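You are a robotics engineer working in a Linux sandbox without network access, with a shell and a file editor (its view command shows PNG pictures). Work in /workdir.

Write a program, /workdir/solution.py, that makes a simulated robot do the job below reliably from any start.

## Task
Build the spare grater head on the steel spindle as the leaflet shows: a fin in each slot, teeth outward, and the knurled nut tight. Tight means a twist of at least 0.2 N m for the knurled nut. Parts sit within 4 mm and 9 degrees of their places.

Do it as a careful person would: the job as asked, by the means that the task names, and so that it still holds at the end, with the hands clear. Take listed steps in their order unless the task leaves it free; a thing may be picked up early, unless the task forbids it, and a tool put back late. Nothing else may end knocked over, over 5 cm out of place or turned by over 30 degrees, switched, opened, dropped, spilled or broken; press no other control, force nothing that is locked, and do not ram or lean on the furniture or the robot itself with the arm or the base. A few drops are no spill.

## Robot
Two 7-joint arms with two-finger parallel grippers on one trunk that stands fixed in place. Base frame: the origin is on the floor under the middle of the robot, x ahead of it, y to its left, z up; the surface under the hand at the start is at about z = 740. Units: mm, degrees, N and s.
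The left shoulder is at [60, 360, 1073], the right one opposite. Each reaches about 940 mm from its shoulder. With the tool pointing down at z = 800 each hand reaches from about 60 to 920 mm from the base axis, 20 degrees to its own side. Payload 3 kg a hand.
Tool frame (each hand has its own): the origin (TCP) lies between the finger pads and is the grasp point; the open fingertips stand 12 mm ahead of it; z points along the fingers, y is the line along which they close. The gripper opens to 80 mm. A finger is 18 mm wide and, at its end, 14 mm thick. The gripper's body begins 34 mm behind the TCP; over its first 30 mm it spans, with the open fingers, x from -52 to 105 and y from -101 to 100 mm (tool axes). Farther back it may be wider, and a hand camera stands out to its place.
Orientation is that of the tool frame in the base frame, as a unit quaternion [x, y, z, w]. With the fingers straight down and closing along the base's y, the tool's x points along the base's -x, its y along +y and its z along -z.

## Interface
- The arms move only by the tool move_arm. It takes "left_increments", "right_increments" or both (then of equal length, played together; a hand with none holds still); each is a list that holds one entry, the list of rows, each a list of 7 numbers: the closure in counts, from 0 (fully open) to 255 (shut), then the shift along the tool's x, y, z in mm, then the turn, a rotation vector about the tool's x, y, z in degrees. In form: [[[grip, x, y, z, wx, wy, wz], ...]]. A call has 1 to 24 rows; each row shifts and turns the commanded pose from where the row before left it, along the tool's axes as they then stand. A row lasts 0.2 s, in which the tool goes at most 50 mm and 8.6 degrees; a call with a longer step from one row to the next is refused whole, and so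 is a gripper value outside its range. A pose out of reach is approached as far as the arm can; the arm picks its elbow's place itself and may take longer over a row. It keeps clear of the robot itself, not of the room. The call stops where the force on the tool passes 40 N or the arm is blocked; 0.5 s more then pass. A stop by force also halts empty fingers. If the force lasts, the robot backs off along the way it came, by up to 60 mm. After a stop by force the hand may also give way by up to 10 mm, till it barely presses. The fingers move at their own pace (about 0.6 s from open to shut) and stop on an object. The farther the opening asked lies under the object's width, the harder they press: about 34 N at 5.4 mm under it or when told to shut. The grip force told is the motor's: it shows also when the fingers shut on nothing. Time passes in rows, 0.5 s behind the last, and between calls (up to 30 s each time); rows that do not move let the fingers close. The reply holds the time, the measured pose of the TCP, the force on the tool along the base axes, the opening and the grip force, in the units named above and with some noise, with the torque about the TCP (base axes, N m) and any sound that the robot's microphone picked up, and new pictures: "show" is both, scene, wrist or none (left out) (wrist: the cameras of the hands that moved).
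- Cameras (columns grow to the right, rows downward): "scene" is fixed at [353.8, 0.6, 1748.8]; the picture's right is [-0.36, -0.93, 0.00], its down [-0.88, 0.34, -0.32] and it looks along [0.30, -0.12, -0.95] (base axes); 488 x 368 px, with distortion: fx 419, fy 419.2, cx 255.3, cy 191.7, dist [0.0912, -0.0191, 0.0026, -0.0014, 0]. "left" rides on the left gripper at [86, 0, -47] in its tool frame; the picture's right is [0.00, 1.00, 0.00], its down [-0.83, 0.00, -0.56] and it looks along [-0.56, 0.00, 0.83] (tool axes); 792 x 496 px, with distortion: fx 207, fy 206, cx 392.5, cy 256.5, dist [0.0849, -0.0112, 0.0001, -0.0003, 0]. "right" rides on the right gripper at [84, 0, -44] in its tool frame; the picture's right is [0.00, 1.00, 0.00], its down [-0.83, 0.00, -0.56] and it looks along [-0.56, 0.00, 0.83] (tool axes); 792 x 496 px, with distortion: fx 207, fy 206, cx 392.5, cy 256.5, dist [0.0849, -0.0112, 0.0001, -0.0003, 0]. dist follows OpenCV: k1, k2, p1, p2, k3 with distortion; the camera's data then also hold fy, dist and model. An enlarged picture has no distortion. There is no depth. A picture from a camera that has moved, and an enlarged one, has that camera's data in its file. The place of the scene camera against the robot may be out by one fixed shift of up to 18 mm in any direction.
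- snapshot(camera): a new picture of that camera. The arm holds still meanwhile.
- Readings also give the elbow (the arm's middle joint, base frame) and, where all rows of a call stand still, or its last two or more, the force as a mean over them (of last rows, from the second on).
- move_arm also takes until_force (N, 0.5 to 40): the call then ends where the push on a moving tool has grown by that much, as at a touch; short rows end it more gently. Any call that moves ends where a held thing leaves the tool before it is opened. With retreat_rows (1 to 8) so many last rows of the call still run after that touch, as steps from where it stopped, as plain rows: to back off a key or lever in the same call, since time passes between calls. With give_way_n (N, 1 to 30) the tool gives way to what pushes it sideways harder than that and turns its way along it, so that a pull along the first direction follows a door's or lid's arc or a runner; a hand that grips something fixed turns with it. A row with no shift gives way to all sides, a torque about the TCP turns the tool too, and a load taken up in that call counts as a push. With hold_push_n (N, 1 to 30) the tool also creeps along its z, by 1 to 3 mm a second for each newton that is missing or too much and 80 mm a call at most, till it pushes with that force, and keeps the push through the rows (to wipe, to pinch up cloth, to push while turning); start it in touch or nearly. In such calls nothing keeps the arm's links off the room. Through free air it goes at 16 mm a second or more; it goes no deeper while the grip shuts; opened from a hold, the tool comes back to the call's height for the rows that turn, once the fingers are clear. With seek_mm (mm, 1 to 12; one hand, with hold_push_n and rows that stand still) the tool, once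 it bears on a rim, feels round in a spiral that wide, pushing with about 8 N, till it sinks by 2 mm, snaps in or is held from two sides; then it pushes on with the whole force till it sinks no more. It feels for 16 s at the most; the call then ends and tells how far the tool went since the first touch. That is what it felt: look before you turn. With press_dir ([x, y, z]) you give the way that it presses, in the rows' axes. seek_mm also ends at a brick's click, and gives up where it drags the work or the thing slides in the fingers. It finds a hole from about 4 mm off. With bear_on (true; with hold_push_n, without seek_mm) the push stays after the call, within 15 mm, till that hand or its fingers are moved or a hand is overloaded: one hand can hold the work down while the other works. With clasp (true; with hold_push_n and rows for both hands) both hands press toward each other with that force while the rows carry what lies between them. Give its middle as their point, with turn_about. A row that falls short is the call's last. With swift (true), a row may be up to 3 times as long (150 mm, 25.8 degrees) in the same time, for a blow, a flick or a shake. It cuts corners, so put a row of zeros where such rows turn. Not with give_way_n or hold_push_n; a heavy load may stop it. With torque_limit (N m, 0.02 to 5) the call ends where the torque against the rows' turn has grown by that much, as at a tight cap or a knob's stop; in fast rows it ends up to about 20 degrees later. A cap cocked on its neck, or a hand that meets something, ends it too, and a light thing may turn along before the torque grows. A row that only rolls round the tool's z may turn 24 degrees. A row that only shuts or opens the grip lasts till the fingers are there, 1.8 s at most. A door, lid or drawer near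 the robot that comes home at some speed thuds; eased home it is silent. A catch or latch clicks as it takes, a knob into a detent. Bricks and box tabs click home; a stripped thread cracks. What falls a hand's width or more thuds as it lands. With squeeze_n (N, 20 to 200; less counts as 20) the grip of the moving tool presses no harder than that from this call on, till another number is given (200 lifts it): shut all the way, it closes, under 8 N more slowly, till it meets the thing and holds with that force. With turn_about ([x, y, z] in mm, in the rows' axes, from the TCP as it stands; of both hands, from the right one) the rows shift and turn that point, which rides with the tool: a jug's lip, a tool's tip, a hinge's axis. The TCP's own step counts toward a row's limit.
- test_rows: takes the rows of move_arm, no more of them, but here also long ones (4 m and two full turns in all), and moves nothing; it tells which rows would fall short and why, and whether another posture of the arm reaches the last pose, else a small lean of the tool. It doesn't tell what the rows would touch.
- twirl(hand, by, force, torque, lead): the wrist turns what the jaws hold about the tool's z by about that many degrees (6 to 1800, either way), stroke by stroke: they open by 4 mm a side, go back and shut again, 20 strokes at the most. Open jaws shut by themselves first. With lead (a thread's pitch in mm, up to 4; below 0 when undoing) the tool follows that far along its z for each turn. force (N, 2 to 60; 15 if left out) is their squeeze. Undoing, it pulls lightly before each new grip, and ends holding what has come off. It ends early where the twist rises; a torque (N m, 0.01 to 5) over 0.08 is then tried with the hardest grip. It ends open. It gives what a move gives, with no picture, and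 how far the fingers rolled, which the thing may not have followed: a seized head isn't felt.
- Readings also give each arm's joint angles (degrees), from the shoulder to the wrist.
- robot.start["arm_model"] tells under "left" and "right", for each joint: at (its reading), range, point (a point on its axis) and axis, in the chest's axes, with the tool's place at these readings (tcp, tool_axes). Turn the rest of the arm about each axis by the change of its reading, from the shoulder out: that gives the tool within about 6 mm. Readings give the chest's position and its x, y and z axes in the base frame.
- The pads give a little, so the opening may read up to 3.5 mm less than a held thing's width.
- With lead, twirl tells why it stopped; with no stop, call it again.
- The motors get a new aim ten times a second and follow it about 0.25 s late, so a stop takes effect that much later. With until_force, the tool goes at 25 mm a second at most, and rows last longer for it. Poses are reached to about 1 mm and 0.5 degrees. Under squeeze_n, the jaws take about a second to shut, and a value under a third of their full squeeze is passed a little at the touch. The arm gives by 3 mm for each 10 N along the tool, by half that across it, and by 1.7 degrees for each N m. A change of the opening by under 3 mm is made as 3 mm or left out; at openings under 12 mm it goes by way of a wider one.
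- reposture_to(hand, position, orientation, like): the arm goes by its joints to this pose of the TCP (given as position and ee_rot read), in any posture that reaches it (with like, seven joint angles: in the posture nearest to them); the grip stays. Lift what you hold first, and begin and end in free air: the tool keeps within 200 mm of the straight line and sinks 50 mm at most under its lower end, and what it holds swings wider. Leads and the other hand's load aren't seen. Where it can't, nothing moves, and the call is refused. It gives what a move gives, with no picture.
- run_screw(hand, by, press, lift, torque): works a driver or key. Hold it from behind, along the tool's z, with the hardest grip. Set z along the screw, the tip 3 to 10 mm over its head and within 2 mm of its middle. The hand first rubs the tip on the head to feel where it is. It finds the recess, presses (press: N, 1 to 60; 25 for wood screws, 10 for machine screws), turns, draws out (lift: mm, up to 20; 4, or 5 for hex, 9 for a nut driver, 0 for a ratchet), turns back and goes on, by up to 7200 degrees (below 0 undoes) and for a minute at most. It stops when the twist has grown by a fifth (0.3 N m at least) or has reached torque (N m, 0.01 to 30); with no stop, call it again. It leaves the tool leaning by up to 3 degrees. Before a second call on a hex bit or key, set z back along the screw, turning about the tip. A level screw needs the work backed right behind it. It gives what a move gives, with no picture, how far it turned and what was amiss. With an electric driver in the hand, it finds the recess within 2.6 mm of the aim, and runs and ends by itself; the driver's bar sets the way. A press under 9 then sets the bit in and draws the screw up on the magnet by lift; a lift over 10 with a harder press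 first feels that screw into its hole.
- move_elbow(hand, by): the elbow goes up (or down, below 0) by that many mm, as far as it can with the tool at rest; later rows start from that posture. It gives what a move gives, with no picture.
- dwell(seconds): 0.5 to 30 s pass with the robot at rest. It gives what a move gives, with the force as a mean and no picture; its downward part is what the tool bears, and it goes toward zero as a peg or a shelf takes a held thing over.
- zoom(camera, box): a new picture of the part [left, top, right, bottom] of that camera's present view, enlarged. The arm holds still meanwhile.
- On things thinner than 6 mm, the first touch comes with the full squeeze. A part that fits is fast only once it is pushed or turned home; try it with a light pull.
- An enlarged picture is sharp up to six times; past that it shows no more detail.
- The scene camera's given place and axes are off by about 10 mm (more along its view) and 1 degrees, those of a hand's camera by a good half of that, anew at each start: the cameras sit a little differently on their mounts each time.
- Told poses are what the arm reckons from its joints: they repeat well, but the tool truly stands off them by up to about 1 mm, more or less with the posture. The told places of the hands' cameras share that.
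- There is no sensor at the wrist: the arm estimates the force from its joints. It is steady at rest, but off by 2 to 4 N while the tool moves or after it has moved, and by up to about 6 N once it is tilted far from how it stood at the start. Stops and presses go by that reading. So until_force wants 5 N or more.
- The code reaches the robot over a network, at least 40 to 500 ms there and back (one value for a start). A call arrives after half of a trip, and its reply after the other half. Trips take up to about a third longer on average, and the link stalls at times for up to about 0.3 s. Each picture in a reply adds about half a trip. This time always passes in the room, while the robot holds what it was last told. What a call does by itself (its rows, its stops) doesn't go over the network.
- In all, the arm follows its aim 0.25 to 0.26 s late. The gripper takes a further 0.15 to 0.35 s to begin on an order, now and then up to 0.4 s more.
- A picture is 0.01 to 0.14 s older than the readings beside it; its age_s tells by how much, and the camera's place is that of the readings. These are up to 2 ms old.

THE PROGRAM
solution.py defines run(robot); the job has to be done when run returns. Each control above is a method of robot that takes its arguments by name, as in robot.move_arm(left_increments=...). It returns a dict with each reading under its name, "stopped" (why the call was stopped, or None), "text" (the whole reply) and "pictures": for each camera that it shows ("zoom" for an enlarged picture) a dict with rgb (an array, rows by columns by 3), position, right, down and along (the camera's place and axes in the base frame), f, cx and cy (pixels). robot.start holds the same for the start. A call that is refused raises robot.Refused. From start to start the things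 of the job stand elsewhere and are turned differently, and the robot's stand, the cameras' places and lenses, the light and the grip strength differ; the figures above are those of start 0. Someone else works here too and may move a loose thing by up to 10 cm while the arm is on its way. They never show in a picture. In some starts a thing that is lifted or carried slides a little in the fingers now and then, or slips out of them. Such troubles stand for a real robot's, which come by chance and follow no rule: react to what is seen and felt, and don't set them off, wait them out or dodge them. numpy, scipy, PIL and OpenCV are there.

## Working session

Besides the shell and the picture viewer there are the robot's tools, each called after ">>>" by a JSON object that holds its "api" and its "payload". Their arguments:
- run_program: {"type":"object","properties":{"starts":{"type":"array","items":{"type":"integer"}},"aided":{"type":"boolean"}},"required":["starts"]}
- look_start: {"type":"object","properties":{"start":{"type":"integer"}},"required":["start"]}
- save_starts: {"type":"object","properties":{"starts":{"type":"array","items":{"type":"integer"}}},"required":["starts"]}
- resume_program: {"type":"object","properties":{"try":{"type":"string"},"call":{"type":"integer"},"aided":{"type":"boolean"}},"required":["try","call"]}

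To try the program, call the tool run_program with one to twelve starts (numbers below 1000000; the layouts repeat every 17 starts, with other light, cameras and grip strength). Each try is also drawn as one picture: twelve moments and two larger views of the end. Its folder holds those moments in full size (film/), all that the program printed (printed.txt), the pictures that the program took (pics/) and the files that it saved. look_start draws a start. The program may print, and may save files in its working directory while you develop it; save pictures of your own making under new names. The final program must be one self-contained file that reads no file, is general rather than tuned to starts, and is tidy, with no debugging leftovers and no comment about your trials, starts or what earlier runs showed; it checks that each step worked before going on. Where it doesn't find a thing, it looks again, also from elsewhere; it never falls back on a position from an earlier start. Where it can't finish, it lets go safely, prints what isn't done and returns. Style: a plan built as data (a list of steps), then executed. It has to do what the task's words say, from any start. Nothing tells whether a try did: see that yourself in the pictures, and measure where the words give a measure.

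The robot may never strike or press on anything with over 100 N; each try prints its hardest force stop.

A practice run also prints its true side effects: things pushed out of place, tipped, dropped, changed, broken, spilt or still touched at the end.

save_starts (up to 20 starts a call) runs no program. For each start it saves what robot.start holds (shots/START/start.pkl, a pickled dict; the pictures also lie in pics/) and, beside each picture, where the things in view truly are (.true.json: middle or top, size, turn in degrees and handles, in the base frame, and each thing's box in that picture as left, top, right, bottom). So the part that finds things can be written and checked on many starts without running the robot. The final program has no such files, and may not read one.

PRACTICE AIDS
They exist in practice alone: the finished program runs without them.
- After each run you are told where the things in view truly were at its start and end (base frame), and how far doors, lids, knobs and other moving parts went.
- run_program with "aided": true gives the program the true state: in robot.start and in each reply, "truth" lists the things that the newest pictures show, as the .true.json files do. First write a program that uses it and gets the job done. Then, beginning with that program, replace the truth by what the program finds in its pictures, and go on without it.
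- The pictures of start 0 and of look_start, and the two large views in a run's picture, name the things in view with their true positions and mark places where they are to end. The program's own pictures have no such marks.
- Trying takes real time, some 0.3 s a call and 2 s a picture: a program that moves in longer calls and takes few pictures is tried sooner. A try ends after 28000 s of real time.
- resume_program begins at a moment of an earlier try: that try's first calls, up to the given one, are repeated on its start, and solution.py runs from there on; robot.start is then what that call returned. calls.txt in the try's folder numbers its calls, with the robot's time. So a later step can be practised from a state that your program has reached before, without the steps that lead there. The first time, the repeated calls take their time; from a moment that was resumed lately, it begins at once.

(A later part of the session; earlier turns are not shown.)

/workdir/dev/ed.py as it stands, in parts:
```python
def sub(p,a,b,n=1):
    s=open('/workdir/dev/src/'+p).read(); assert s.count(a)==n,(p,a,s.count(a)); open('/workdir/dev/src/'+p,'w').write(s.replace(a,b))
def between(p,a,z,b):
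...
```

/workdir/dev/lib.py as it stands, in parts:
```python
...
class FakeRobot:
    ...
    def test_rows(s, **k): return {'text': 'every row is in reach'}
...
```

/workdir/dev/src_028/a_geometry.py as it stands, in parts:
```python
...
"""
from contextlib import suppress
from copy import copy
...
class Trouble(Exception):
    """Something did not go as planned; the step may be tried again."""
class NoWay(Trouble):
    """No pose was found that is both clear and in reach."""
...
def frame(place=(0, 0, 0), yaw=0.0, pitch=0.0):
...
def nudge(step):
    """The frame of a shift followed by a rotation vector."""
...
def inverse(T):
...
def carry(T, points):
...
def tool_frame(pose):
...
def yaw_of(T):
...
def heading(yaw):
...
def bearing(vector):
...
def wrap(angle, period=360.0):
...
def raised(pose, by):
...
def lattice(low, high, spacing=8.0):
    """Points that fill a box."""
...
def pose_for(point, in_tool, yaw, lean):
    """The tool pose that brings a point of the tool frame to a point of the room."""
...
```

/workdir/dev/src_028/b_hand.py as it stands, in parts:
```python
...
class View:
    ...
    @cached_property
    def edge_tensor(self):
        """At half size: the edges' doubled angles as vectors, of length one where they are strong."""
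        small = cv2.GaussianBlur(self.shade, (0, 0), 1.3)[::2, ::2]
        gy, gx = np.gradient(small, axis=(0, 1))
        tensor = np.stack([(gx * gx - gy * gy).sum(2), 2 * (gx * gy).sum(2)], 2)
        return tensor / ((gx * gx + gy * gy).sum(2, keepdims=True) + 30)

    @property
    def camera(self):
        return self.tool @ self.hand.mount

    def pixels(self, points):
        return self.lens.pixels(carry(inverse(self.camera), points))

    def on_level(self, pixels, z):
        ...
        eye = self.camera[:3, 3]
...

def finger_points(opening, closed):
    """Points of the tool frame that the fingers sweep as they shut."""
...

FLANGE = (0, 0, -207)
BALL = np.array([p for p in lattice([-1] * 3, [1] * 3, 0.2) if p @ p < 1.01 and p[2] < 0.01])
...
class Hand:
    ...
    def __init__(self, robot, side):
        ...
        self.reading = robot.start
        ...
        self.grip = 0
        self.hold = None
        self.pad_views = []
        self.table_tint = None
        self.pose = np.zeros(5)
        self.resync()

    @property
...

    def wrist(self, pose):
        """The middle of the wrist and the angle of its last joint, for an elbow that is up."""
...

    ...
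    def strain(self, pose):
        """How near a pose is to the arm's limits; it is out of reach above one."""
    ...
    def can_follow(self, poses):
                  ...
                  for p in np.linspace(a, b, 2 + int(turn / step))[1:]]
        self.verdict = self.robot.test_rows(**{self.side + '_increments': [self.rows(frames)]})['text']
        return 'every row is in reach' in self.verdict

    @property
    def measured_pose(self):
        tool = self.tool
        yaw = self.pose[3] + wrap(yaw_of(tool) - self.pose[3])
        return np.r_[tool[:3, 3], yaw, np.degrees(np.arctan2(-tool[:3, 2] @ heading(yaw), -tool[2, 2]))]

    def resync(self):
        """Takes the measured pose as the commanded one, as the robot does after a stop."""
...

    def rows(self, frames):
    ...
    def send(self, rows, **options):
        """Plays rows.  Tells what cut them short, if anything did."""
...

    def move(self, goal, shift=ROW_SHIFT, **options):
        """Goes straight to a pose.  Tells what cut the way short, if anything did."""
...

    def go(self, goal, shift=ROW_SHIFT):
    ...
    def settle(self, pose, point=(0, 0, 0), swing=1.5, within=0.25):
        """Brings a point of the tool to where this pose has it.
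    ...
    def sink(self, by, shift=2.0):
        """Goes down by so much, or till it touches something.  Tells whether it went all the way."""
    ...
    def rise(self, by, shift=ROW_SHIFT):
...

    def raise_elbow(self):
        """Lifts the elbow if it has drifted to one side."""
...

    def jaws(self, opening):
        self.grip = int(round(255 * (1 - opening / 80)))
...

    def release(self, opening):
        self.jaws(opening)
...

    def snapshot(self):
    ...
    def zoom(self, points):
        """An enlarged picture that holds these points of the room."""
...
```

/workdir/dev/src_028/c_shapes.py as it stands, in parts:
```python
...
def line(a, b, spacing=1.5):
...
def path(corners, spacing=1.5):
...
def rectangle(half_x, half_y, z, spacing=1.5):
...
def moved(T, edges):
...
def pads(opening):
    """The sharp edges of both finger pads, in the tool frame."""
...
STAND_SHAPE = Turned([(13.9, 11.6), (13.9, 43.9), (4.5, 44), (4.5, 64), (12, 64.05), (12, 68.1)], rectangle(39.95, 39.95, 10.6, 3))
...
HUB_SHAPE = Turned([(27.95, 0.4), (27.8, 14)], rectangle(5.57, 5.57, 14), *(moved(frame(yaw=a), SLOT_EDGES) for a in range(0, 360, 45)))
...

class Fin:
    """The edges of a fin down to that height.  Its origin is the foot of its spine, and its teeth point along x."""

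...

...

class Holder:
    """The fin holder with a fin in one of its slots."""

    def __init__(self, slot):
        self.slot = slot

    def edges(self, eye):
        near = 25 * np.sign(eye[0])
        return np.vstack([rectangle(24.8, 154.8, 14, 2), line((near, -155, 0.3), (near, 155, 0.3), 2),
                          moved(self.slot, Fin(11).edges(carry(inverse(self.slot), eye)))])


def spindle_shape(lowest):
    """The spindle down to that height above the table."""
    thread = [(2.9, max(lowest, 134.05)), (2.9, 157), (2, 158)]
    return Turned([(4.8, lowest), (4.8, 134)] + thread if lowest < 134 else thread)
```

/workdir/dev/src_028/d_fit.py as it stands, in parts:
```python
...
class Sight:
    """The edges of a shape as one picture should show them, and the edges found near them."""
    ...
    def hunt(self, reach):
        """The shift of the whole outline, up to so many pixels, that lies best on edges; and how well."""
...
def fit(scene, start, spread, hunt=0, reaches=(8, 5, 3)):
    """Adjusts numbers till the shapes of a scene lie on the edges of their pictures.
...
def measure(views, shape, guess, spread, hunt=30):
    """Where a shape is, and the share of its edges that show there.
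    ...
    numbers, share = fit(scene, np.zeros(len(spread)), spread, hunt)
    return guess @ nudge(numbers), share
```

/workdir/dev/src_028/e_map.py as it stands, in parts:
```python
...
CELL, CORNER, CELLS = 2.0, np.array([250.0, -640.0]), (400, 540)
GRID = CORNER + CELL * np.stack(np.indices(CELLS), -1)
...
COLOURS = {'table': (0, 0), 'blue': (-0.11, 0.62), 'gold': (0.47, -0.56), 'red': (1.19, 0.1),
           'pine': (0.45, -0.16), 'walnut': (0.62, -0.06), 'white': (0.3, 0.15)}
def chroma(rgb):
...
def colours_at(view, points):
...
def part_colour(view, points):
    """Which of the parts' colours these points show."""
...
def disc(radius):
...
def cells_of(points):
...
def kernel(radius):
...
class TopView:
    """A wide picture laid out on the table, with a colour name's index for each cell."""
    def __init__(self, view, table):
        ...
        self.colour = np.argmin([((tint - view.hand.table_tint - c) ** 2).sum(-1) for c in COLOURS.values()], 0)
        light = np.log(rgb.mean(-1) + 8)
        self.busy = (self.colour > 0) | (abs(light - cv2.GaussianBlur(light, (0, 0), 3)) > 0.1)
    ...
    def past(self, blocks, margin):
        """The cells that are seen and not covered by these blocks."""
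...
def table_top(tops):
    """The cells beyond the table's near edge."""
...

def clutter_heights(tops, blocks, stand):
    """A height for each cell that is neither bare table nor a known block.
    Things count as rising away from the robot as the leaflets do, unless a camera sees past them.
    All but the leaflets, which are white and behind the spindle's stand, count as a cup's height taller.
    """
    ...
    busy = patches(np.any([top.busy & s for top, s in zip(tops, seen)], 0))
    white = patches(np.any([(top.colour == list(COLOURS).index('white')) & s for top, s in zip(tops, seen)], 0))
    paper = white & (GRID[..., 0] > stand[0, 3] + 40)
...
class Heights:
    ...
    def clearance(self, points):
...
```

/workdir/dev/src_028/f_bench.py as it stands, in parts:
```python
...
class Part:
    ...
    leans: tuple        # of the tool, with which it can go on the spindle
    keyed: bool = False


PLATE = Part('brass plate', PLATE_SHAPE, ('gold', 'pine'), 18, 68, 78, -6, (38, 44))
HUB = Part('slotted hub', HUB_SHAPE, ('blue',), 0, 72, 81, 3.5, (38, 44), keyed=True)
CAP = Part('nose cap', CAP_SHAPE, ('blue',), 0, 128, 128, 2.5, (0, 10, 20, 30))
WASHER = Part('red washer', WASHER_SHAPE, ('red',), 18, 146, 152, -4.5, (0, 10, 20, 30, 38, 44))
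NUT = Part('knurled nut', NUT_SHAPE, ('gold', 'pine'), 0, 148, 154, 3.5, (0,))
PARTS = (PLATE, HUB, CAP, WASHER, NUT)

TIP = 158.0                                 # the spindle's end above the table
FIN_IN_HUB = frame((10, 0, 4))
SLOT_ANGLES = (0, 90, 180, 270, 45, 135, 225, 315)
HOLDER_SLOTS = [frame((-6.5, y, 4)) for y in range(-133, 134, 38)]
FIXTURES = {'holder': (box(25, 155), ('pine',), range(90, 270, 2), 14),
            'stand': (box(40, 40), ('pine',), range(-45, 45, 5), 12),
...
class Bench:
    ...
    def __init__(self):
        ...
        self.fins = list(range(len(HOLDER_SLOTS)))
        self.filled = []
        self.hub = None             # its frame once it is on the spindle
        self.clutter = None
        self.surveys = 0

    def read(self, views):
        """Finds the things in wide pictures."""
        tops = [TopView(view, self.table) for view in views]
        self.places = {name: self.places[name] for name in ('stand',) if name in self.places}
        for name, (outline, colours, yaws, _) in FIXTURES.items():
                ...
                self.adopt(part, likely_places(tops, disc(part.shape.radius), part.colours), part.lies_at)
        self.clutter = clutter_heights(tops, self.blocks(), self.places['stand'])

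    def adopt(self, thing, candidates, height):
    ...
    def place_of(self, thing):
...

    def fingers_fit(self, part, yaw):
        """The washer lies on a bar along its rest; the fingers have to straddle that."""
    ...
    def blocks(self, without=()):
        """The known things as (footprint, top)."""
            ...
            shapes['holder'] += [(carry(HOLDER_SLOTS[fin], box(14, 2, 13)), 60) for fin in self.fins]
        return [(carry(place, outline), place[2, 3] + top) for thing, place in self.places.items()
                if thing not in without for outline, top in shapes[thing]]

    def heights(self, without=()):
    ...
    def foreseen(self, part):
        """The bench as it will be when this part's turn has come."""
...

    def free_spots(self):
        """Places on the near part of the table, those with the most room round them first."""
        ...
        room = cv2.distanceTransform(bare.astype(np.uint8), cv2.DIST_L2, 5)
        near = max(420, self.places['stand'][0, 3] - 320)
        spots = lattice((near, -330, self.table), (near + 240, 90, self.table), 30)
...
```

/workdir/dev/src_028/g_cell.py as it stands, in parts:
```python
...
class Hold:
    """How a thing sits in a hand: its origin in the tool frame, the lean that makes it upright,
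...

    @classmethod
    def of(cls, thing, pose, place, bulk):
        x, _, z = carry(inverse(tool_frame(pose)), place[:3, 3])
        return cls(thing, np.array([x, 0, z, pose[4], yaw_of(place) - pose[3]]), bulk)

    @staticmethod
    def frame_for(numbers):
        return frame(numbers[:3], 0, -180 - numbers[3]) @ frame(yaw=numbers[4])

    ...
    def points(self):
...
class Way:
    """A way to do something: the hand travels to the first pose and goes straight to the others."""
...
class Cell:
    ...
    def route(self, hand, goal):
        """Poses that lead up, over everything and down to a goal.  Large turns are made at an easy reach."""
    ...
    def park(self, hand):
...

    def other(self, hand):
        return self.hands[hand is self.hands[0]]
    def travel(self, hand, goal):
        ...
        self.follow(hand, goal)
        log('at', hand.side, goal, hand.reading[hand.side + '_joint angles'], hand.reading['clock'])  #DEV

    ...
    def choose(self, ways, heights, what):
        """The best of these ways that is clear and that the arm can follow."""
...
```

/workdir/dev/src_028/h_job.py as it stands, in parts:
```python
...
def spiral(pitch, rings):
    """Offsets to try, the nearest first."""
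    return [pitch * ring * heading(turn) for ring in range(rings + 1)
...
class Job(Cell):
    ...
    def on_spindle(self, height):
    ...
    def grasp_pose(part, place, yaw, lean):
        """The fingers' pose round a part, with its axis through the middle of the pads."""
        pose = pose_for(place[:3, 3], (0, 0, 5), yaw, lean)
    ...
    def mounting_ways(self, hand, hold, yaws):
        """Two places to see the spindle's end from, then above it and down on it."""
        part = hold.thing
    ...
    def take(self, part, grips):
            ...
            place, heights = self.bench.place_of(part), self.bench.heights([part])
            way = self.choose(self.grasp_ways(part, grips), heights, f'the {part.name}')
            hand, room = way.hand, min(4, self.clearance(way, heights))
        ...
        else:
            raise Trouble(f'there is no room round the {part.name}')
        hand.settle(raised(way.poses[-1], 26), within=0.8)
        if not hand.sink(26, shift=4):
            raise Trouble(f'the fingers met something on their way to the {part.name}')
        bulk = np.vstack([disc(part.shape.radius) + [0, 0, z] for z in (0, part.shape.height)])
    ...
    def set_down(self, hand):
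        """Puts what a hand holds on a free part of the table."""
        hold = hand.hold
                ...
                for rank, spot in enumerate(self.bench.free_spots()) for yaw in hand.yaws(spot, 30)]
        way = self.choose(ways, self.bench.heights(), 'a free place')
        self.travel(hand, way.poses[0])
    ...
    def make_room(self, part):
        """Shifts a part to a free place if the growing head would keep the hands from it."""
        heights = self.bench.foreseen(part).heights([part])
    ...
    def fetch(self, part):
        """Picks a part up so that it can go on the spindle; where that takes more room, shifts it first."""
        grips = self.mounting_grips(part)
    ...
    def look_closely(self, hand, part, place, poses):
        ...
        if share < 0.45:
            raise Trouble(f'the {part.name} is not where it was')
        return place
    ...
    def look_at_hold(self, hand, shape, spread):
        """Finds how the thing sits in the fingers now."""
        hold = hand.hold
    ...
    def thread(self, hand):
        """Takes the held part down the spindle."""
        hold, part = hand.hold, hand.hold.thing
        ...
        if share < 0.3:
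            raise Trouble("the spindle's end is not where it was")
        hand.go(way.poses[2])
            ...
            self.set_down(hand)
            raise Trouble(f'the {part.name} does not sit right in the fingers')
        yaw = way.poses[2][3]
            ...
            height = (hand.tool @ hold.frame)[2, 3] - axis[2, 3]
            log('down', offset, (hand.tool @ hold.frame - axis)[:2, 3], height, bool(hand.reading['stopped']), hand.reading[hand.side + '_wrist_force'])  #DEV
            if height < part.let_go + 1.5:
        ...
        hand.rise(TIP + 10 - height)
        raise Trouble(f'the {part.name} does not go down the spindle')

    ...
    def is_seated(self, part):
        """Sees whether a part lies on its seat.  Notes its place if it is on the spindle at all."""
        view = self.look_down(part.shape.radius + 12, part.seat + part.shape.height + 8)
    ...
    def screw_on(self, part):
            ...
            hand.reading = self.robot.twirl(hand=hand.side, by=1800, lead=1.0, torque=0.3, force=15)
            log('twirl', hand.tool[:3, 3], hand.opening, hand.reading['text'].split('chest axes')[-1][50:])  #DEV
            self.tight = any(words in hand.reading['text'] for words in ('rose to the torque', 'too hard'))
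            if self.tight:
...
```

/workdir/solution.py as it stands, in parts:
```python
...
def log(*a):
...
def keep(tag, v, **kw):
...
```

View /workdir/tmp/m.png

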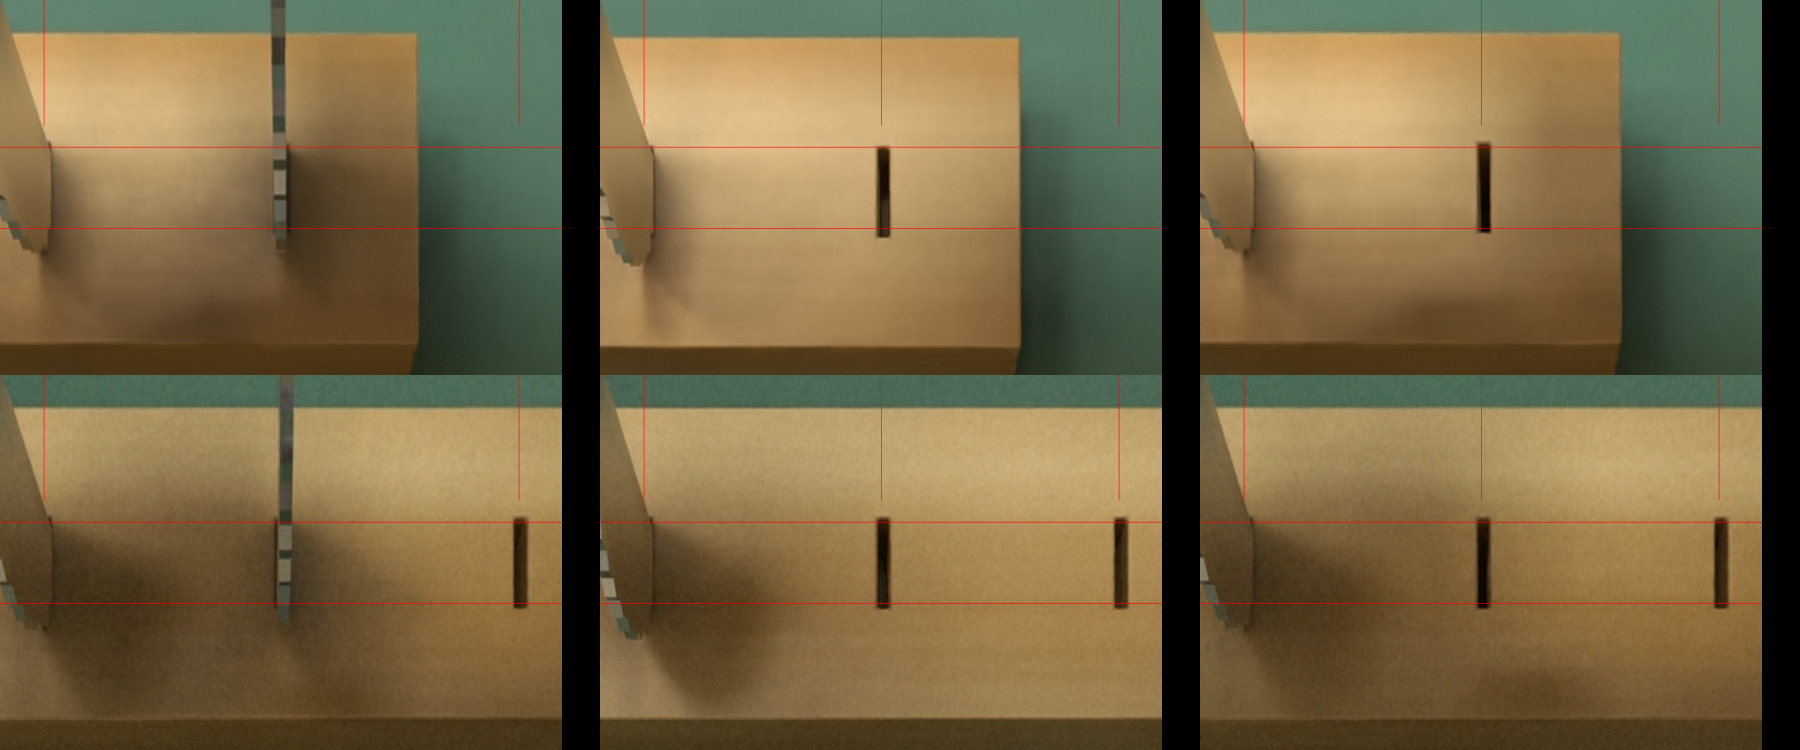

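```bash
cd /workdir/dev; cat > /tmp/e1.py <<'E'
import sys; sys.path.insert(0,'/workdir/dev')
from ed import *
# ---- hand
sub('b_hand.py',"""        self.hold = None
        self.pad_views = []
""","""        self.hold = None
        self.losses = []            # where things slipped out
        self.posture = None         # the joints' angles while it waits
        self.pad_views = []
""")
sub('b_hand.py',"""        self.pose = np.zeros(5)
        self.resync()
""","""        self.resync()
""")
sub('b_hand.py',"""    def wrist(self, pose):""","""    @property
    def joints(self):
        return self.reading[self.side + '_joint angles']

    def wrist(self, pose):""")
between('b_hand.py',"""        tool = self.tool
        yaw = self.pose[3] + wrap(""","    def resync","""        \"\"\"Its yaw counts the full turns that the last joint has made.\"\"\"
        tool = self.tool
        yaw = yaw_of(tool)
        pose = np.r_[tool[:3, 3], yaw, np.degrees(np.arctan2(-tool[:3, 2] @ heading(yaw), -tool[2, 2]))]
        return pose + [0, 0, 0, 360 * round((self.wrist(pose)[1] + self.outward * self.joints[6]) / 360), 0]

""")
sub('b_hand.py',"""        self.verdict = self.robot.test_rows(**{self.side + '_increments': [self.rows(frames)]})['text']
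        return 'every row is in reach' in self.verdict
""","""        verdict = self.robot.test_rows(**{self.side + '_increments': [self.rows(frames)]})['text']
        self.verdict = verdict  #DEV
        return 'every row is in reach' in verdict
""")
sub('b_hand.py',"""            self.hold = None
            raise Trouble(f'what""","""            self.lose()
            raise Trouble(f'what""")
sub('b_hand.py',"""    def move(self, goal""","""    def lose(self):
        self.hold = None
        self.losses.append(self.tool[:3, 3])
        self.resync()

    def move(self, goal""")
sub('b_hand.py',"""    def raise_elbow(self):""","""    def press(self, shift=(0, 0, 0), rows=6, **options):
        \"\"\"Presses the fingertips down on what they touch, while the tool goes by a level shift.\"\"\"
        frames = [frame(share * np.array(shift)) @ self.aim for share in np.linspace(0, 1, rows + 1)[1:]]
        self.send(self.rows(frames), hold_push_n=8, press_dir=[float(v) for v in -self.aim[2, :3]], **options)
        self.resync()

    def reposture(self, pose):
        \"\"\"Goes to a pose by the joints, into the posture that the arm has while it waits.\"\"\"
        tool = tool_frame(pose)
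        self.reading = self.robot.reposture_to(hand=self.side, position=tool[:3, 3].tolist(), like=self.posture,
                                               orientation=Rotation.from_matrix(tool[:3, :3]).as_quat().tolist())
        self.resync()

    def raise_elbow(self):""")
between('b_hand.py',"    def jaws(self","    def release","""    def ask(self, opening):
        self.grip = int(round(255 * (1 - opening / 80)))

    def jaws(self, opening):
        self.ask(opening)
        self.send([[self.grip, 0, 0, 0, 0, 0, 0]], squeeze_n=200)

""")
# ---- shapes
sub('c_shapes.py',"""class Fin:""","""FIN_MIDDLE = np.array([12.9, 0, 28])
FIN_BULK = lattice((0, -1, 0), (25.8, 1, 56))
FIN_IN_HUB = frame((10, 0, 4))
HOLDER_SLOTS = [frame((-6.5, y, 4)) for y in range(-133, 134, 38)]


class Fin:""")
between('c_shapes.py',"class Holder:","def spindle_shape",'''class Holder:
    """The fin holder, with a fin standing in one slot or with open slots."""

    def __init__(self, standing=None, open_slots=()):
        self.standing = standing
        self.marks = [moved(HOLDER_SLOTS[fin] @ frame((6.5, 0, 0)), rectangle(7.2, 1.1, 10, 0.5)) for fin in open_slots]

    def edges(self, eye):
        near = 25 * np.sign(eye[0])
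        edges = [rectangle(24.8, 154.8, 14, 2), line((near, -155, 0.3), (near, 155, 0.3), 2), *self.marks]
        if self.standing is not None:
            slot = HOLDER_SLOTS[self.standing]
            edges.append(moved(slot, Fin(11).edges(carry(inverse(slot), eye))))
        return np.vstack(edges)


''')
sub('d_fit.py',"""    return guess @ nudge(numbers), share
""","""    return guess @ nudge(numbers), share


def best_of(views, shape, guesses):
    \"\"\"Where a shape is, if it lies near one of many guesses; and the share of its edges that show there.\"\"\"
    def promise(guess):
        return sum(Sight(view, shape, inverse(view.camera) @ guess).hunt(30)[1] for view in views)

    return max((measure(views, shape, guess, [8] * 6) for guess in sorted(guesses, key=promise)[-10:]), key=lambda found: found[1])
""")
# ---- map
sub('e_map.py',"""        light = np.log(""","""        self.white = self.colour == list(COLOURS).index('white')
        light = np.log(""")
sub('e_map.py',"""np.any([(top.colour == list(COLOURS).index('white')) & s for top, s in zip(tops, seen)], 0)""","""np.any([top.white & s for top, s in zip(tops, seen)], 0)""")
sub('e_map.py',"""def clutter_heights(""","""def oddity(tops, blocks):
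    \"\"\"For each cell, how much round it is bare metal, or is neither table nor a known block.\"\"\"
    tall = [(foot, top) for foot, top in blocks if top > tops[0].level + 30]
    count = sum(cv2.morphologyEx(top.white.astype(np.uint8), cv2.MORPH_OPEN, kernel(2)) & top.past(tall, 6)
                | top.busy & top.past(blocks, 6) for top in tops)
    return cv2.GaussianBlur(count / np.maximum(sum(top.seen for top in tops), 2), (0, 0), 10 / CELL)


def clutter_heights(""")
# ---- bench
sub('f_bench.py',"""FIN_IN_HUB = frame((10, 0, 4))
""","")
sub('f_bench.py',"""HOLDER_SLOTS = [frame((-6.5, y, 4)) for y in range(-133, 134, 38)]
""","")
sub('f_bench.py',"""0, 148, 154, 3.5""","""0, 148, 155.3, 3.5""")
sub('f_bench.py',"""        self.filled = []
        self.hub = None             # its frame once it is on the spindle
        self.clutter = None
""","""        self.strays = []            # the frames of fins that were dropped
        self.filled = []
        self.hub = None             # its frame once it is on the spindle
        self.tops = self.clutter = self.first_oddity = None
""")
sub('f_bench.py',"""        tops = [TopView(view, self.table) for view in views]
""","""        self.tops = tops = [TopView(view, self.table) for view in views]
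        self.strays = []
""")
sub('f_bench.py',"""        self.clutter = clutter_heights(tops, self.blocks(), self.places['stand'])
""","""        self.map_clutter()
        if self.first_oddity is None:
            self.first_oddity = cv2.dilate(oddity(tops, self.blocks()), kernel(8))

    def map_clutter(self):
        self.clutter = clutter_heights(self.tops, self.blocks(), self.places['stand'])

    def news(self, near):
        \"\"\"Points where something unknown has turned up; first the plain ones that are near one of these.\"\"\"
        odd = oddity(self.tops, self.blocks()) - self.first_oddity
        peaks = table_top(self.tops) & (odd > 0.04) & (odd >= cv2.dilate(odd, kernel(24)))
        distance = np.min([np.linalg.norm(GRID[peaks] - point[:2], axis=1) for point in near], 0)
        order = np.argsort((1 + (distance / 80) ** 2) / np.minimum(odd[peaks], 0.3))
        log('  news', [(*GRID[peaks][i], round(odd[peaks][i], 2)) for i in order[:9]])  #DEV
        return [np.r_[xy, self.table] for xy in GRID[peaks][order]]
""")
sub('f_bench.py',"""        return [(carry(place, outline), place[2, 3] + top) for thing, place in self.places.items()
                if thing not in without for outline, top in shapes[thing]]
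""","""        strays = [carry(place, FIN_BULK) for place in self.strays]
        return [(carry(place, outline), place[2, 3] + top) for thing, place in self.places.items()
                if thing not in without for outline, top in shapes[thing]] + [(bulk, bulk[:, 2].max() + 4) for bulk in strays]
""")
between('f_bench.py',"    def free_spots","        near = max(420",'''    def room(self, without=()):
        """For each cell, how far the bare table reaches round it."""
        bare = self.heights(without).widened[..., 0] < self.table + 3
        return CELL * cv2.distanceTransform(bare.astype(np.uint8), cv2.DIST_L2, 5)

    def free_spots(self):
        """Places on the near part of the table, those with the most room round them first."""
        room = self.room()
''')
# ---- cell
between('g_cell.py',"    @classmethod\n    def of(","    @staticmethod\n    def frame_for",'''    @classmethod
    def of(cls, thing, tool, place, bulk):
        """The fingers draw a thing's middle between them as they shut."""
        T = inverse(tool) @ place
        origin = T[:3, 3] - [0, carry(T, bulk.mean(0))[1], 0]
        return cls(thing, np.r_[origin, bearing((-T[2, 2], T[0, 2])), bearing((T[1, 1], T[1, 0]))], bulk)

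''')
sub('g_cell.py',"""    def other(self, hand):""","""    def straighten(self, hand):
        \"\"\"Brings an arm back by its joints if it has got into a posture from which no row leads home.\"\"\"
        home = self.WAITING[hand.side]
        if hand.posture and np.linalg.norm(hand.pose - home) > 10 and not hand.can_follow(self.route(hand, home)):
            hand.move(raised(hand.pose, max(0, home[2] - hand.pose[2])))
            hand.reposture(home)

    def busy_hand(self):
        return next((hand for hand in self.hands if hand.hold), None)

    def other(self, hand):""")
sub('g_cell.py',"hand.reading[hand.side + '_joint angles'],","hand.joints,")
sub('f_bench.py',"""    keyed: bool = False
""","""    keyed: bool = False

    @property
    def width(self):
        return 2 * self.shape.radius

    @property
    def bulk(self):
        return np.vstack([disc(self.shape.radius) + [0, 0, z] for z in (0, self.shape.height)])
""")
sub('f_bench.py',"""    def fingers_fit(""","""    def on_spindle(self, height=0.0):
        return self.places['stand'] @ frame((0, 0, height))

    def is_on_spindle(self, part):
        return part in self.places and np.linalg.norm((self.places[part] - self.on_spindle())[:2, 3]) < 6

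    def fingers_fit(""")
E
python3 /tmp/e1.py
rm src/h_job.py
cat > src/h_look.py <<'E'
# ---------------------------------------------------------------- looking

def around(place, radius, top, bottom=0):
    return carry(place, lattice((-radius, -radius, bottom), (radius, radius, top), 200))


class Lookout(Cell):
    SURVEY = {'right': ((520, -260, 1080, 0, 20), (760, -220, 1080, 120, 25)),
              'left': ((520, 120, 1080, 0, 20), (760, 120, 1080, -120, 25))}

    def find_cameras(self):
        """Finds where each camera sits on its hand, from how it sees the finger pads."""
        for hand in self.hands:
            self.park(hand)
            hand.posture = list(hand.joints)
        for hand in self.hands:
            views = []
            for opening in (24, 80):
                hand.jaws(opening)
                views.insert(0, hand.zoom(carry(hand.tool, lattice((-14, -opening / 2 - 22, -14), (14, opening / 2 + 22, 18), 200))))
                keep('pads', views[0])  #DEV

            def scene(numbers, count=2):
                return [(view, pads(view.opening), inverse(hand.told_mount @ nudge(numbers))) for view in views[:count]]

            start = max(([0, 0, depth, 0, 0, 0] for depth in range(-33, 34, 3)),
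                        key=lambda numbers: Sight(*scene(numbers)[0]).hunt(110)[1])
            numbers, _ = fit(lambda numbers: scene(numbers, 1), start, [6, 6, 4, 0.3, 0.3, 0.3], hunt=110)
            numbers, share = fit(scene, numbers, [6, 6, 4, 0.4, 0.4, 0.4], hunt=20)
            log('pads', hand.side, numbers, share)  #DEV
            if share < 0.4:
                raise Trouble(f'the {hand.side} camera does not show the finger pads')
            hand.mount, hand.pad_views = hand.told_mount @ nudge(numbers), views

    def survey(self):
        """Looks over the whole table from four places, other ones each time."""
        shift = 30 * heading(110 * self.bench.surveys) * (self.bench.surveys > 0)
        self.bench.surveys += 1
        views = []
        for hand in self.hands[::-1]:
            hand.jaws(80)
            for pose in self.SURVEY[hand.side]:
                self.travel(hand, np.add(pose, [*shift, 0, 0]))
                views.append(hand.snapshot())
                keep('survey', views[-1])  #DEV
        self.bench.read(views)
        log('survey', {getattr(k, 'name', k): np.round([*v[:3, 3], yaw_of(v)], 1).tolist() for k, v in self.bench.places.items()})  #DEV

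    def find_spindle(self):
        """Looks at the spindle's stand from several sides, which also settles the cameras' places."""
        for hand in self.hands:
            stand = self.bench.place_of('stand')
            views = []
            for turn, lean, back in ((-65, 0, 222), (0, -8, 294), (65, 0, 222), (10, 0, 130)):
                ways = [Way(hand, [pose_for(stand[:3, 3] - back * heading(yaw) + [0, 0, 277], hand.mount[:3, 3], yaw, lean)],
                            finger_points(80, 80), rank)
                        for rank, yaw in enumerate(bearing(stand[:3, 3] - hand.shoulder) + np.linspace(turn, turn / 2, 4))]
                with suppress(NoWay):
                    self.travel(hand, self.choose(ways, self.bench.heights(), "a view of the spindle's stand").poses[0])
                    views.append(hand.zoom(around(stand, 48, 32)))
                    keep('foot', views[-1])  #DEV

            def scene(numbers):
                mount = hand.mount @ nudge(numbers[:6])
                return ([(view, pads(view.opening), inverse(mount)) for view in hand.pad_views]
                        + [(view, STAND_SHAPE, inverse(view.tool @ mount) @ frame(numbers[6:9] + astray, numbers[9]))
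                           for view, astray in zip(views, numbers[10:].reshape(-1, 3))])

            start = np.r_[np.zeros(6), stand[:3, 3], yaw_of(stand), np.zeros(3 * len(views))]
            numbers, share = fit(scene, start, np.r_[3, 3, 3, 0.7, 0.7, 0.7, 5, 5, 3, 3, np.full(3 * len(views), 0.4)], hunt=40)
            log('stand', hand.side, numbers[:10], share, len(views))  #DEV
            if share < 0.35 or len(views) < 2:
                del self.bench.places['stand']
                raise Trouble("the spindle's stand is not where it seemed to be")
            hand.mount = hand.mount @ nudge(numbers[:6])
            self.bench.places['stand'] = frame(numbers[6:9], numbers[9])
            self.bench.table = numbers[8]

    def look_from(self, eyes, points, what):
        """Pictures of some points from above.  eyes(yaw) lists sets of places for the camera, the best first."""
        ways = [Way(hand, [pose_for(eye, hand.mount[:3, 3], yaw, lean) for eye in places], finger_points(80, 0), 500 * rank)
                for hand in self.hands for lean in (0, 12) for yaw in hand.yaws(points[0], 20) for rank, places in enumerate(eyes(yaw))]
        for way in ways:
            way.rank += np.linalg.norm((way.poses[0] - way.hand.pose) * [1, 1, 1, 3, 3]) + 4000 * max(0, way.strain - 0.93)
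        way = self.choose(ways, self.bench.heights(), 'a view of ' + what)
        views = []
        for pose in way.poses:
            self.travel(way.hand, pose)
            views.append(way.hand.zoom(points))
        return views

    def look_down(self, radius, height):
        """A picture from straight above the spindle, of a ring of this radius at this height."""
        eye = self.bench.on_spindle(TIP + 100)[:3, 3]
        return self.look_from(lambda yaw: [[eye]], carry(self.bench.on_spindle(height), disc(radius)), 'the spindle')[0]

    def look_at(self, point):
        """Two pictures of a place on the table, from above and a little to either side."""
        def eyes(yaw):
            return [carry(frame(point, yaw), [(-50, -35, height), (-50, 35, height)]) for height in (150, 190, 240)]

        views = self.look_from(eyes, carry(frame(point), disc(90)), 'the table')
        for view in views: keep('look at', view, guess=point)  #DEV
        return views


# ---------------------------------------------------------------- handling things that lie flat or askew

class Handling(Lookout):
    @staticmethod
    def shut_on(hand, hold, width, within):
        opening = hand.opening
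        hand.jaws(0)
        log('shut', hand.opening, hand.reading[hand.side + '_gripper_force'], hold.numbers, hand.tool[:3, 3], hand.reading['clock'])  #DEV
        if abs(hand.opening - width) > within:
            hand.jaws(opening)
            raise Trouble('the fingers did not shut on the part')
        hand.hold = hold

    @staticmethod
    def pinch_way(hand, point, yaw, width):
        """The fingertips down to just above this point of a flat thing's underside."""
        return Way(hand, [np.r_[point + [0, 0, FINGERTIP + lift], yaw, 0] for lift in (70, 30, 5)], finger_points(width + 8, width))

    @staticmethod
    def pinch(way, thing, place, bulk, width):
        """Lifts a flat thing by its edges, with the fingertips pressed on what it lies on."""
        hand = way.hand
        hand.settle(way.poses[-1], within=0.6)
        if hand.sink(11, shift=1):
            raise Trouble('the fingertips found nothing to bear on')
        hand.press()
        hand.ask(width - 2)
        hand.press(rows=8, squeeze_n=20)
        log('pinch', hand.opening, hand.reading[hand.side + '_gripper_force'], hand.tool[:3, 3], hand.reading['clock'])  #DEV
        if hand.reading[hand.side + '_gripper_force'] > 6 and abs(hand.opening - width) < 2.5:
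            hand.hold = Hold.of(thing, hand.tool, place, bulk)
            hand.hold.numbers[2] = FINGERTIP - np.ptp(carry(place, bulk)[:, 2]) / 2 * isinstance(thing, str)
        hand.rise(30, shift=5)
        if not hand.hold:
            raise Trouble('the fingertips did not catch the flat part')

    def drag(self, top, bulk, merit, without=()):
        """Presses the shut fingertips on a thing's top and draws it to where there is more room.

        merit(shift) tells how much else speaks for a shift.  Gives the shift made.
        """
        room, ways = self.bench.room(without), []
        for turn, length in product(range(0, 360, 30), (40, 80, 120)):
            shift = length * heading(turn)
            rank = length / 10 - merit(shift) - sum(min(20, room[cells_of(bulk + share * shift)].min()) for share in (0.3, 0.6, 1))
            end = np.r_[(top + shift)[:2], self.bench.table + 5]
            ways += [Way(hand, [pose_for(point, (0, 0, FINGERTIP), yaw, lean) for point in (top + [0, 0, 10], top + [0, 0, 3], end)],
                         finger_points(0, 0), rank - lean, shift)
                     for hand in self.hands for lean in (0, -15) for yaw in hand.yaws(top, 45)]
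        way = self.choose(ways, self.bench.heights(without), 'draw a part out')
        hand = way.hand
        hand.jaws(0)
        self.travel(hand, way.poses[0])
        hand.sink(20, shift=1.5)
        log('drag', way.thing, hand.tool[:3, 3], top)  #DEV
        hand.press(rows=3)
        hand.press(way.thing, rows=24)
        log('  dragged', hand.tool[:3, 3], hand.reading['stopped'])  #DEV
        hand.rise(30)
        hand.jaws(80)
        return way.thing


E
cat > src/i_parts.py <<'E'
# ---------------------------------------------------------------- the round parts

def spiral(pitch, rings):
    """Offsets to try, the nearest first."""
    return [pitch * ring * heading(turn) for ring in range(rings + 1)
            for turn in np.linspace(0, 360, max(1, 6 * ring), endpoint=False)]


@dataclass
class Grip:
    """A hand and its lean; for a part bound for the spindle, also the ways to put it on."""
    hand: Hand
    lean: float
    onward: list = None


class PartWork(Handling):
    tight = False

    @staticmethod
    def grasp_pose(part, place, yaw, lean):
        """The fingers' pose round a part, with its axis through the middle of the pads."""
        pose = pose_for(place[:3, 3], (0, 0, 5), yaw, lean)
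        return raised(pose, place[2, 3] + part.toe - carry(tool_frame(pose), finger_points(0, 0))[:, 2].min())

    def mounting_ways(self, hand, hold, yaws):
        """Two places to see the spindle's end from, then above it and down on it."""
        part = hold.thing
        for yaw in yaws:
            above, down = (hold.pose(self.bench.on_spindle(height)[:3, 3], yaw) for height in (TIP + 4, part.let_go))
            looks = [above + [*(0.7 * above[4] * heading(yaw) + side * heading(yaw + 90) + [0, 0, 12]), 0, 0] for side in (-40, 40)]
            yield Way(hand, [*looks, above, down], finger_points(part.width + 12, part.width))

    def mounting_grips(self, part):
        """The grips with which a part can go on the spindle."""
        heights, grips = self.bench.heights(['spindle', part]), []
        for hand, lean in product(self.hands, part.leans):
            hold = Hold.of(part, tool_frame(self.grasp_pose(part, frame(), 0, lean)), frame(), part.bulk)
            ways = self.mounting_ways(hand, hold, hand.yaws(self.bench.on_spindle()[:3, 3], 5 if part.keyed else 15))
            grips.append(Grip(hand, lean, [way for way in ways if self.clearance(way, heights)]))
        return grips

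    def grasp_ways(self, part, place, grips):
        """A keyed part has to be taken so that a way onward brings it square with the spindle."""
        twist = yaw_of(self.bench.on_spindle()) - yaw_of(place)
        for grip in grips:
            for yaw in grip.hand.yaws(place[:3, 3], 5):
                onward = [0] if grip.onward is None else [
                    way.strain for way in grip.onward if not part.keyed or abs(wrap(way.poses[0][3] - yaw - twist, 90)) < 3]
                if onward and self.bench.fingers_fit(part, yaw):
                    pose = self.grasp_pose(part, place, yaw, grip.lean)
                    rank = abs(grip.lean) + 400 * max(0, min(onward) - 0.93, grip.hand.strain(pose) - 0.93)
                    yield Way(grip.hand, [raised(pose, 90), raised(pose, 35), pose], finger_points(part.width + 14, part.width), rank)

    @staticmethod
    def recognise(views, part, guess, spread, hunt):
        place, _ = measure(views, part.shape, guess, spread + [0, 0, 0], hunt)
        if part.keyed:
            place = max((place @ frame(yaw=turn) for turn in range(0, 90, 2)), key=lambda turned: sum(
                Sight(view, part.shape, inverse(view.camera) @ turned).hunt(2)[1] for view in views))
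        place, share = measure(views, part.shape, place, [2, 2, 2, 0, 0, 2], hunt=0)
        face = carry(place, disc(0.7 * part.shape.radius) + [0, 0, part.shape.height])
        return place, share * (part_colour(views[-1], face) == part.colours[0])

    def look_closely(self, part, way):
        """Measures a part from the first two poses of a way to it."""
        place, views = self.bench.place_of(part), []
        self.travel(way.hand, way.poses[0])
        for pose in way.poses[:2]:
            way.hand.go(pose)
            views.append(way.hand.zoom(around(place, part.shape.radius + 10, part.shape.height + 5, -5)))
            keep('find ' + part.name, views[-1], guess=place)  #DEV
        place, share = self.recognise(views, part, place, [8, 8, 2], hunt=90)
        log('found', part.name, place[:3, 3], yaw_of(place), share)  #DEV
        if share < 0.45:
            raise Trouble(f'the {part.name} is not where it was')
        self.bench.places[part] = place
        return place

    def reach_round(self, part, grips):
        """Brings the open fingers round a part with one of these grips."""
        for _ in range(4):
            heights = self.bench.heights([part] + ['spindle'] * self.bench.is_on_spindle(part))
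            plan = self.choose(self.grasp_ways(part, self.bench.place_of(part), grips), heights, f'the {part.name}')
            hand, room = plan.hand, min(4, self.clearance(plan, heights))
            hand.jaws(part.width + 14)
            for way in self.grasp_ways(part, self.look_closely(part, plan), grips):
                same = way.hand is hand and np.array_equal(way.poses[0][3:], plan.poses[0][3:])
                if same and way.rank < plan.rank + 8 and self.clearance(way, heights) >= room:
                    hand.settle(raised(way.poses[-1], 26), within=0.8)
                    if not hand.sink(26, shift=4):
                        raise Trouble(f'the fingers met something on their way to the {part.name}')
                    return hand
        raise NoWay(f'there is no room round the {part.name}')

    def take(self, part, grips):
        hand = self.reach_round(part, grips)
        self.shut_on(hand, Hold.of(part, hand.tool, self.bench.places[part], part.bulk), part.width - 1.5, 2)
        del self.bench.places[part]
        hand.rise(20, shift=10)
        return hand

    def set_down(self, hand):
        """Puts what a hand holds on a free part of the table."""
        hold = hand.hold
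        ways = [Way(hand, [hold.pose(spot + [0, 0, 14], yaw)], np.vstack([finger_points(80, 0), hold.points]), rank, spot)
                for rank, spot in enumerate(self.bench.free_spots()) for yaw in hand.yaws(spot, 30)]
        way = self.choose(ways, self.bench.heights(), 'a free place')
        self.travel(hand, way.poses[0])
        hand.sink(16)
        self.bench.places[hold.thing] = frame(way.thing)
        hand.release(min(80, hand.opening + 16))
        hand.rise(40)

    def shift(self, part):
        self.set_down(self.busy_hand() or self.take(part, [Grip(hand, lean) for hand in self.hands for lean in range(-25, 46, 5)]))

    def make_room(self, part):
        """Shifts a part to a free place if the growing head would keep the hands from it."""
        if not self.busy_hand():
            heights = self.bench.foreseen(part).heights([part])
            if any(self.clearance(way, heights) >= 6 for way in self.grasp_ways(part, self.bench.place_of(part), self.mounting_grips(part))):
                return
        self.shift(part)

    def fetch(self, part):
        """Picks a part up so that it can go on the spindle; where that takes more room, shifts it first."""
        grips = self.mounting_grips(part)
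        try:
            return self.take(part, grips)
        except NoWay:
            if part.toe < 0:
                raise
        self.shift(part)
        return self.take(part, grips)

    def look_at_hold(self, hand, shape, spread):
        """Finds how the thing sits in the fingers now."""
        hold = hand.hold
        view = hand.zoom((carry(hand.tool, hold.points)[:, None] + around(frame(), 4, 4, -4)).reshape(-1, 3))
        keep('hold ' + getattr(hold.thing, 'name', 'fin'), view, hold=hold.numbers)  #DEV
        numbers, share = fit(lambda n: [(view, shape, inverse(hand.mount) @ Hold.frame_for(n))], hold.numbers, spread, hunt=40)
        log('hold', numbers - hold.numbers, share, hand.opening)  #DEV
        return numbers, share

    def find_tip(self, way):
        """Measures the spindle's end from the first two poses of a way to it."""
        stand, views = self.bench.on_spindle(), []
        self.travel(way.hand, way.poses[0])
        for pose in way.poses[:2]:
            way.hand.go(pose)
            views.append(way.hand.zoom(around(stand, 14, TIP + 6, TIP - 35)))
            keep('tip', views[-1], guess=stand)  #DEV
        lowest = max([TIP - 50] + [part.seat + part.shape.height for part in self.bench.mounted] + [132] * bool(self.bench.filled))
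        axis, share = measure(views, spindle_shape(lowest + 1), stand, [1.5, 1.5, 1, 0, 0, 0])
        log('tip', axis[:3, 3] - stand[:3, 3], share)  #DEV
        if share < 0.3:
            raise Trouble("the spindle's end is not where it was")
        return axis

    def thread(self, hand):
        """Takes the held part down the spindle."""
        hold, part, stand = hand.hold, hand.hold.thing, self.bench.on_spindle()
        yaws = hand.yaws(stand[:3, 3], 90, yaw_of(stand) - hold.numbers[4]) if part.keyed else hand.yaws(stand[:3, 3], 15)
        try:
            way = self.choose(self.mounting_ways(hand, hold, yaws), self.bench.heights(['spindle']), 'the spindle')
        except NoWay:
            self.set_down(hand)
            raise
        axis = self.find_tip(way)
        hand.go(way.poses[2])
        hold.numbers, share = self.look_at_hold(hand, part.shape, [2, 0.1, 1.5, 4, 3])
        if share < 0.3 or part is NUT and (abs(hold.numbers[0]) > 1.8 or abs(hold.numbers[3]) > 2.5):
            self.set_down(hand)
            raise Trouble(f'the {part.name} does not sit right in the fingers')
        yaw = way.poses[2][3]
        yaw += wrap(yaw_of(stand) - yaw - hold.numbers[4], 90) * part.keyed
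        height = TIP + 3
        for offset in spiral(0.7, 2):
            hand.settle(hold.pose(carry(axis, (0, 0, height)) + offset, yaw), hold.numbers[:3], 1.5 * (height > TIP))
            hand.sink(height - part.let_go + 1.5)
            height = (hand.tool @ hold.frame)[2, 3] - axis[2, 3]
            log('down', offset, (hand.tool @ hold.frame - axis)[:2, 3], height, bool(hand.reading['stopped']), hand.reading[hand.side + '_wrist_force'])  #DEV
            if height < part.let_go + 1.5:
                return
            height += 2
            hand.rise(2)
        hand.rise(TIP + 10 - height)
        raise Trouble(f'the {part.name} does not go down the spindle')

    def put_on(self, part):
        hand = self.busy_hand() or self.fetch(part)
        self.thread(hand)
        hand.release(part.width + 10)
        hand.rise(20, shift=10)

    def screw_on(self, part):
        if self.bench.is_on_spindle(part):
            hand = self.reach_round(part, [Grip(hand, 0) for hand in self.hands])
        else:
            hand = self.busy_hand() or self.fetch(part)
            self.thread(hand)
            hand.hold = None
        for _ in range(16):
            hand.reading = self.robot.twirl(hand=hand.side, by=1800, lead=1.0, torque=0.3, force=15)
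            log('twirl', hand.tool[:3, 3], hand.opening, hand.reading['text'].split('chest axes')[-1][50:])  #DEV
            self.tight = any(words in hand.reading['text'] for words in ('rose to the torque', 'too hard'))
            if self.tight:
                break
        hand.resync()
        hand.jaws(part.width + 14)
        hand.rise(20, shift=10)

    def is_seated(self, part):
        """Sees whether a part lies on its seat.  Notes its place if it is on the spindle at all."""
        view = self.look_down(part.shape.radius + 12, part.seat + part.shape.height + 8)
        keep('seat ' + part.name, view, guess=self.bench.on_spindle(part.seat))  #DEV
        for height in np.arange(part.seat, min(part.seat + 30, TIP + 1), 5):
            place, share = self.recognise([view], part, self.bench.on_spindle(height), [1, 1, 3], hunt=30)
            above = place[2, 3] - self.bench.table - part.seat
            log('seat', part.name, place[:3, 3] - self.bench.on_spindle(part.seat)[:3, 3], yaw_of(place), share)  #DEV
            if share > 0.5 and above > -4:
                self.bench.places[part] = place
                return above < 4.5
        return False

    def is_on(self, part):
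        if not self.is_seated(part) or part is NUT and not self.tight:
            return False
        place = self.bench.places.pop(part)
        self.bench.mounted.append(part)
        if part is HUB:
            self.bench.hub = place @ frame(yaw=-90 * round(yaw_of(place) / 90))
        return True


E
cat > src/j_fins.py <<'E'
# ---------------------------------------------------------------- the fins

def lying_fin(middle, yaw, roll, pitch=0.0):
    """A fin with its length along a yaw; at a roll of 0 or 180 it lies flat."""
    return frame(middle, yaw, 90 + pitch) @ frame(yaw=90 + roll) @ frame(-FIN_MIDDLE)


class FinWork(Handling):
    GRIPS = ((180, 0), (180, 3), (0, 0), (180, 6), (180, 9))      # the tool's yaw less the fin's, and its lean
    OFFSETS = sorted(product(np.arange(-3, 5) * 1.3 + 0.4, (-0.8, 0, 0.8)), key=lambda o: abs(o[0]) + 4 * abs(o[1]))
    LIES = ((0, 0, 0.8), (0, 0, 14.8), (90, 0, 13), (0, 20, 8), (0, -20, 8), (30, 0, 8), (-30, 0, 8))    # roll, pitch, height
    MEETING = (470.0, 0, 1000)

    @staticmethod
    def fin_ways(hand, place, grip, lifts, opening, **more):
        """The fingers on the outer top of a fin that stands upright."""
        turn, lean = grip
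        point = carry(place, (21.5, 0, 41 + lean / 2))
        for yaw in hand.yaws(point, 360, yaw_of(place) + turn):
            yield Way(hand, [np.r_[point + [0, 0, lift], yaw, lean] for lift in lifts], finger_points(opening, 0), **more)

    def holder_ways(self, hand, grip):
        places = {fin: self.bench.place_of('holder') @ HOLDER_SLOTS[fin] for fin in self.bench.fins}
        return [way for fin, place in places.items() for way in self.fin_ways(
            hand, place, grip, (75, 25, 0), 14, thing=fin, rank=1000 * self.bench.balks[fin] - hand.outward * place[1, 3])]

    def take_fin(self, angle):
        """Takes a fin from the holder so that it can go into this slot of the hub.  Gives no hand if that fin is gone."""
        heights, slot = self.bench.heights(['fins']), self.bench.hub @ frame(yaw=angle) @ FIN_IN_HUB
        ways = [way for hand in self.hands for rank, grip in enumerate(self.GRIPS)
                if any(self.clearance(way, heights) for way in self.holder_ways(hand, grip))
                for way in self.fin_ways(hand, slot, grip, (50, 0), 8, rank=rank + (hand.side == 'left') / 2, thing=grip)]
        way = self.choose(ways, self.bench.heights(['spindle']), 'the slot')
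        hand, grip = way.hand, way.thing
        way = self.choose(self.holder_ways(hand, grip), heights, 'a fin')
        holder, fin, views = self.bench.place_of('holder'), way.thing, []
        hand.jaws(14)
        self.travel(hand, way.poses[0])
        for pose in way.poses[:2]:
            hand.go(pose)
            views.append(hand.zoom(carry(holder @ HOLDER_SLOTS[fin], lattice((-22, -35, -4), (36, 35, 58), 200))))
            keep('find fin', views[-1], guess=holder, fin=fin)  #DEV
        holder, share = measure(views, Holder(fin), holder, [4, 4, 0.7, 0, 0, 1.5], hunt=50)
        place, fin_share = measure(views, Fin(11), holder @ HOLDER_SLOTS[fin], [0.4, 0.4, 0.2, 0, 0, 0.3], hunt=0)
        log('fin', fin, holder[:3, 3], yaw_of(holder), share, (inverse(holder @ HOLDER_SLOTS[fin]) @ place)[:3, 3], fin_share)  #DEV
        if fin_share < 0.35 and fin in self.bench.lifted:
            self.bench.fins.remove(fin)
            return None
        self.bench.balks[fin] += 1
        if share < 0.35:
            raise Trouble('the fin holder is not where it was')
        self.bench.places['holder'] = holder
        hand.settle(next(self.fin_ways(hand, place, grip, (23,), 14)).poses[0])
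        if not hand.sink(23, shift=4):
            raise Trouble('the fingers met something on their way to a fin')
        self.bench.lifted.add(fin)
        self.shut_on(hand, Hold.of(fin, hand.tool, place, FIN_BULK), 1.5, 0.9)
        self.bench.balks[fin] = 0
        hand.rise(14, shift=5)
        return hand

    @staticmethod
    def over_slot(hand, slot, lift, offset=(0, 0)):
        """The pose that has the held fin so far above its place in a slot."""
        yaw = min(hand.yaws(slot[:3, 3], 360, yaw_of(slot) - hand.hold.numbers[4]), default=None)
        if yaw is None:
            raise NoWay('the wrist does not turn far enough for the slot')
        return hand.hold.pose(carry(slot, (*offset, lift)), yaw)

    def plant_fin(self, hand, base, shape, slot, region):
        """Puts the held fin into a slot of the hub or of the holder.  Gives the frame of that base as it was seen."""
        hold, views = hand.hold, []
        self.travel(hand, self.over_slot(hand, base @ slot, 50))
        for lift in (50, 20):
            hand.go(self.over_slot(hand, base @ slot, lift))
            views.append(hand.zoom(region))
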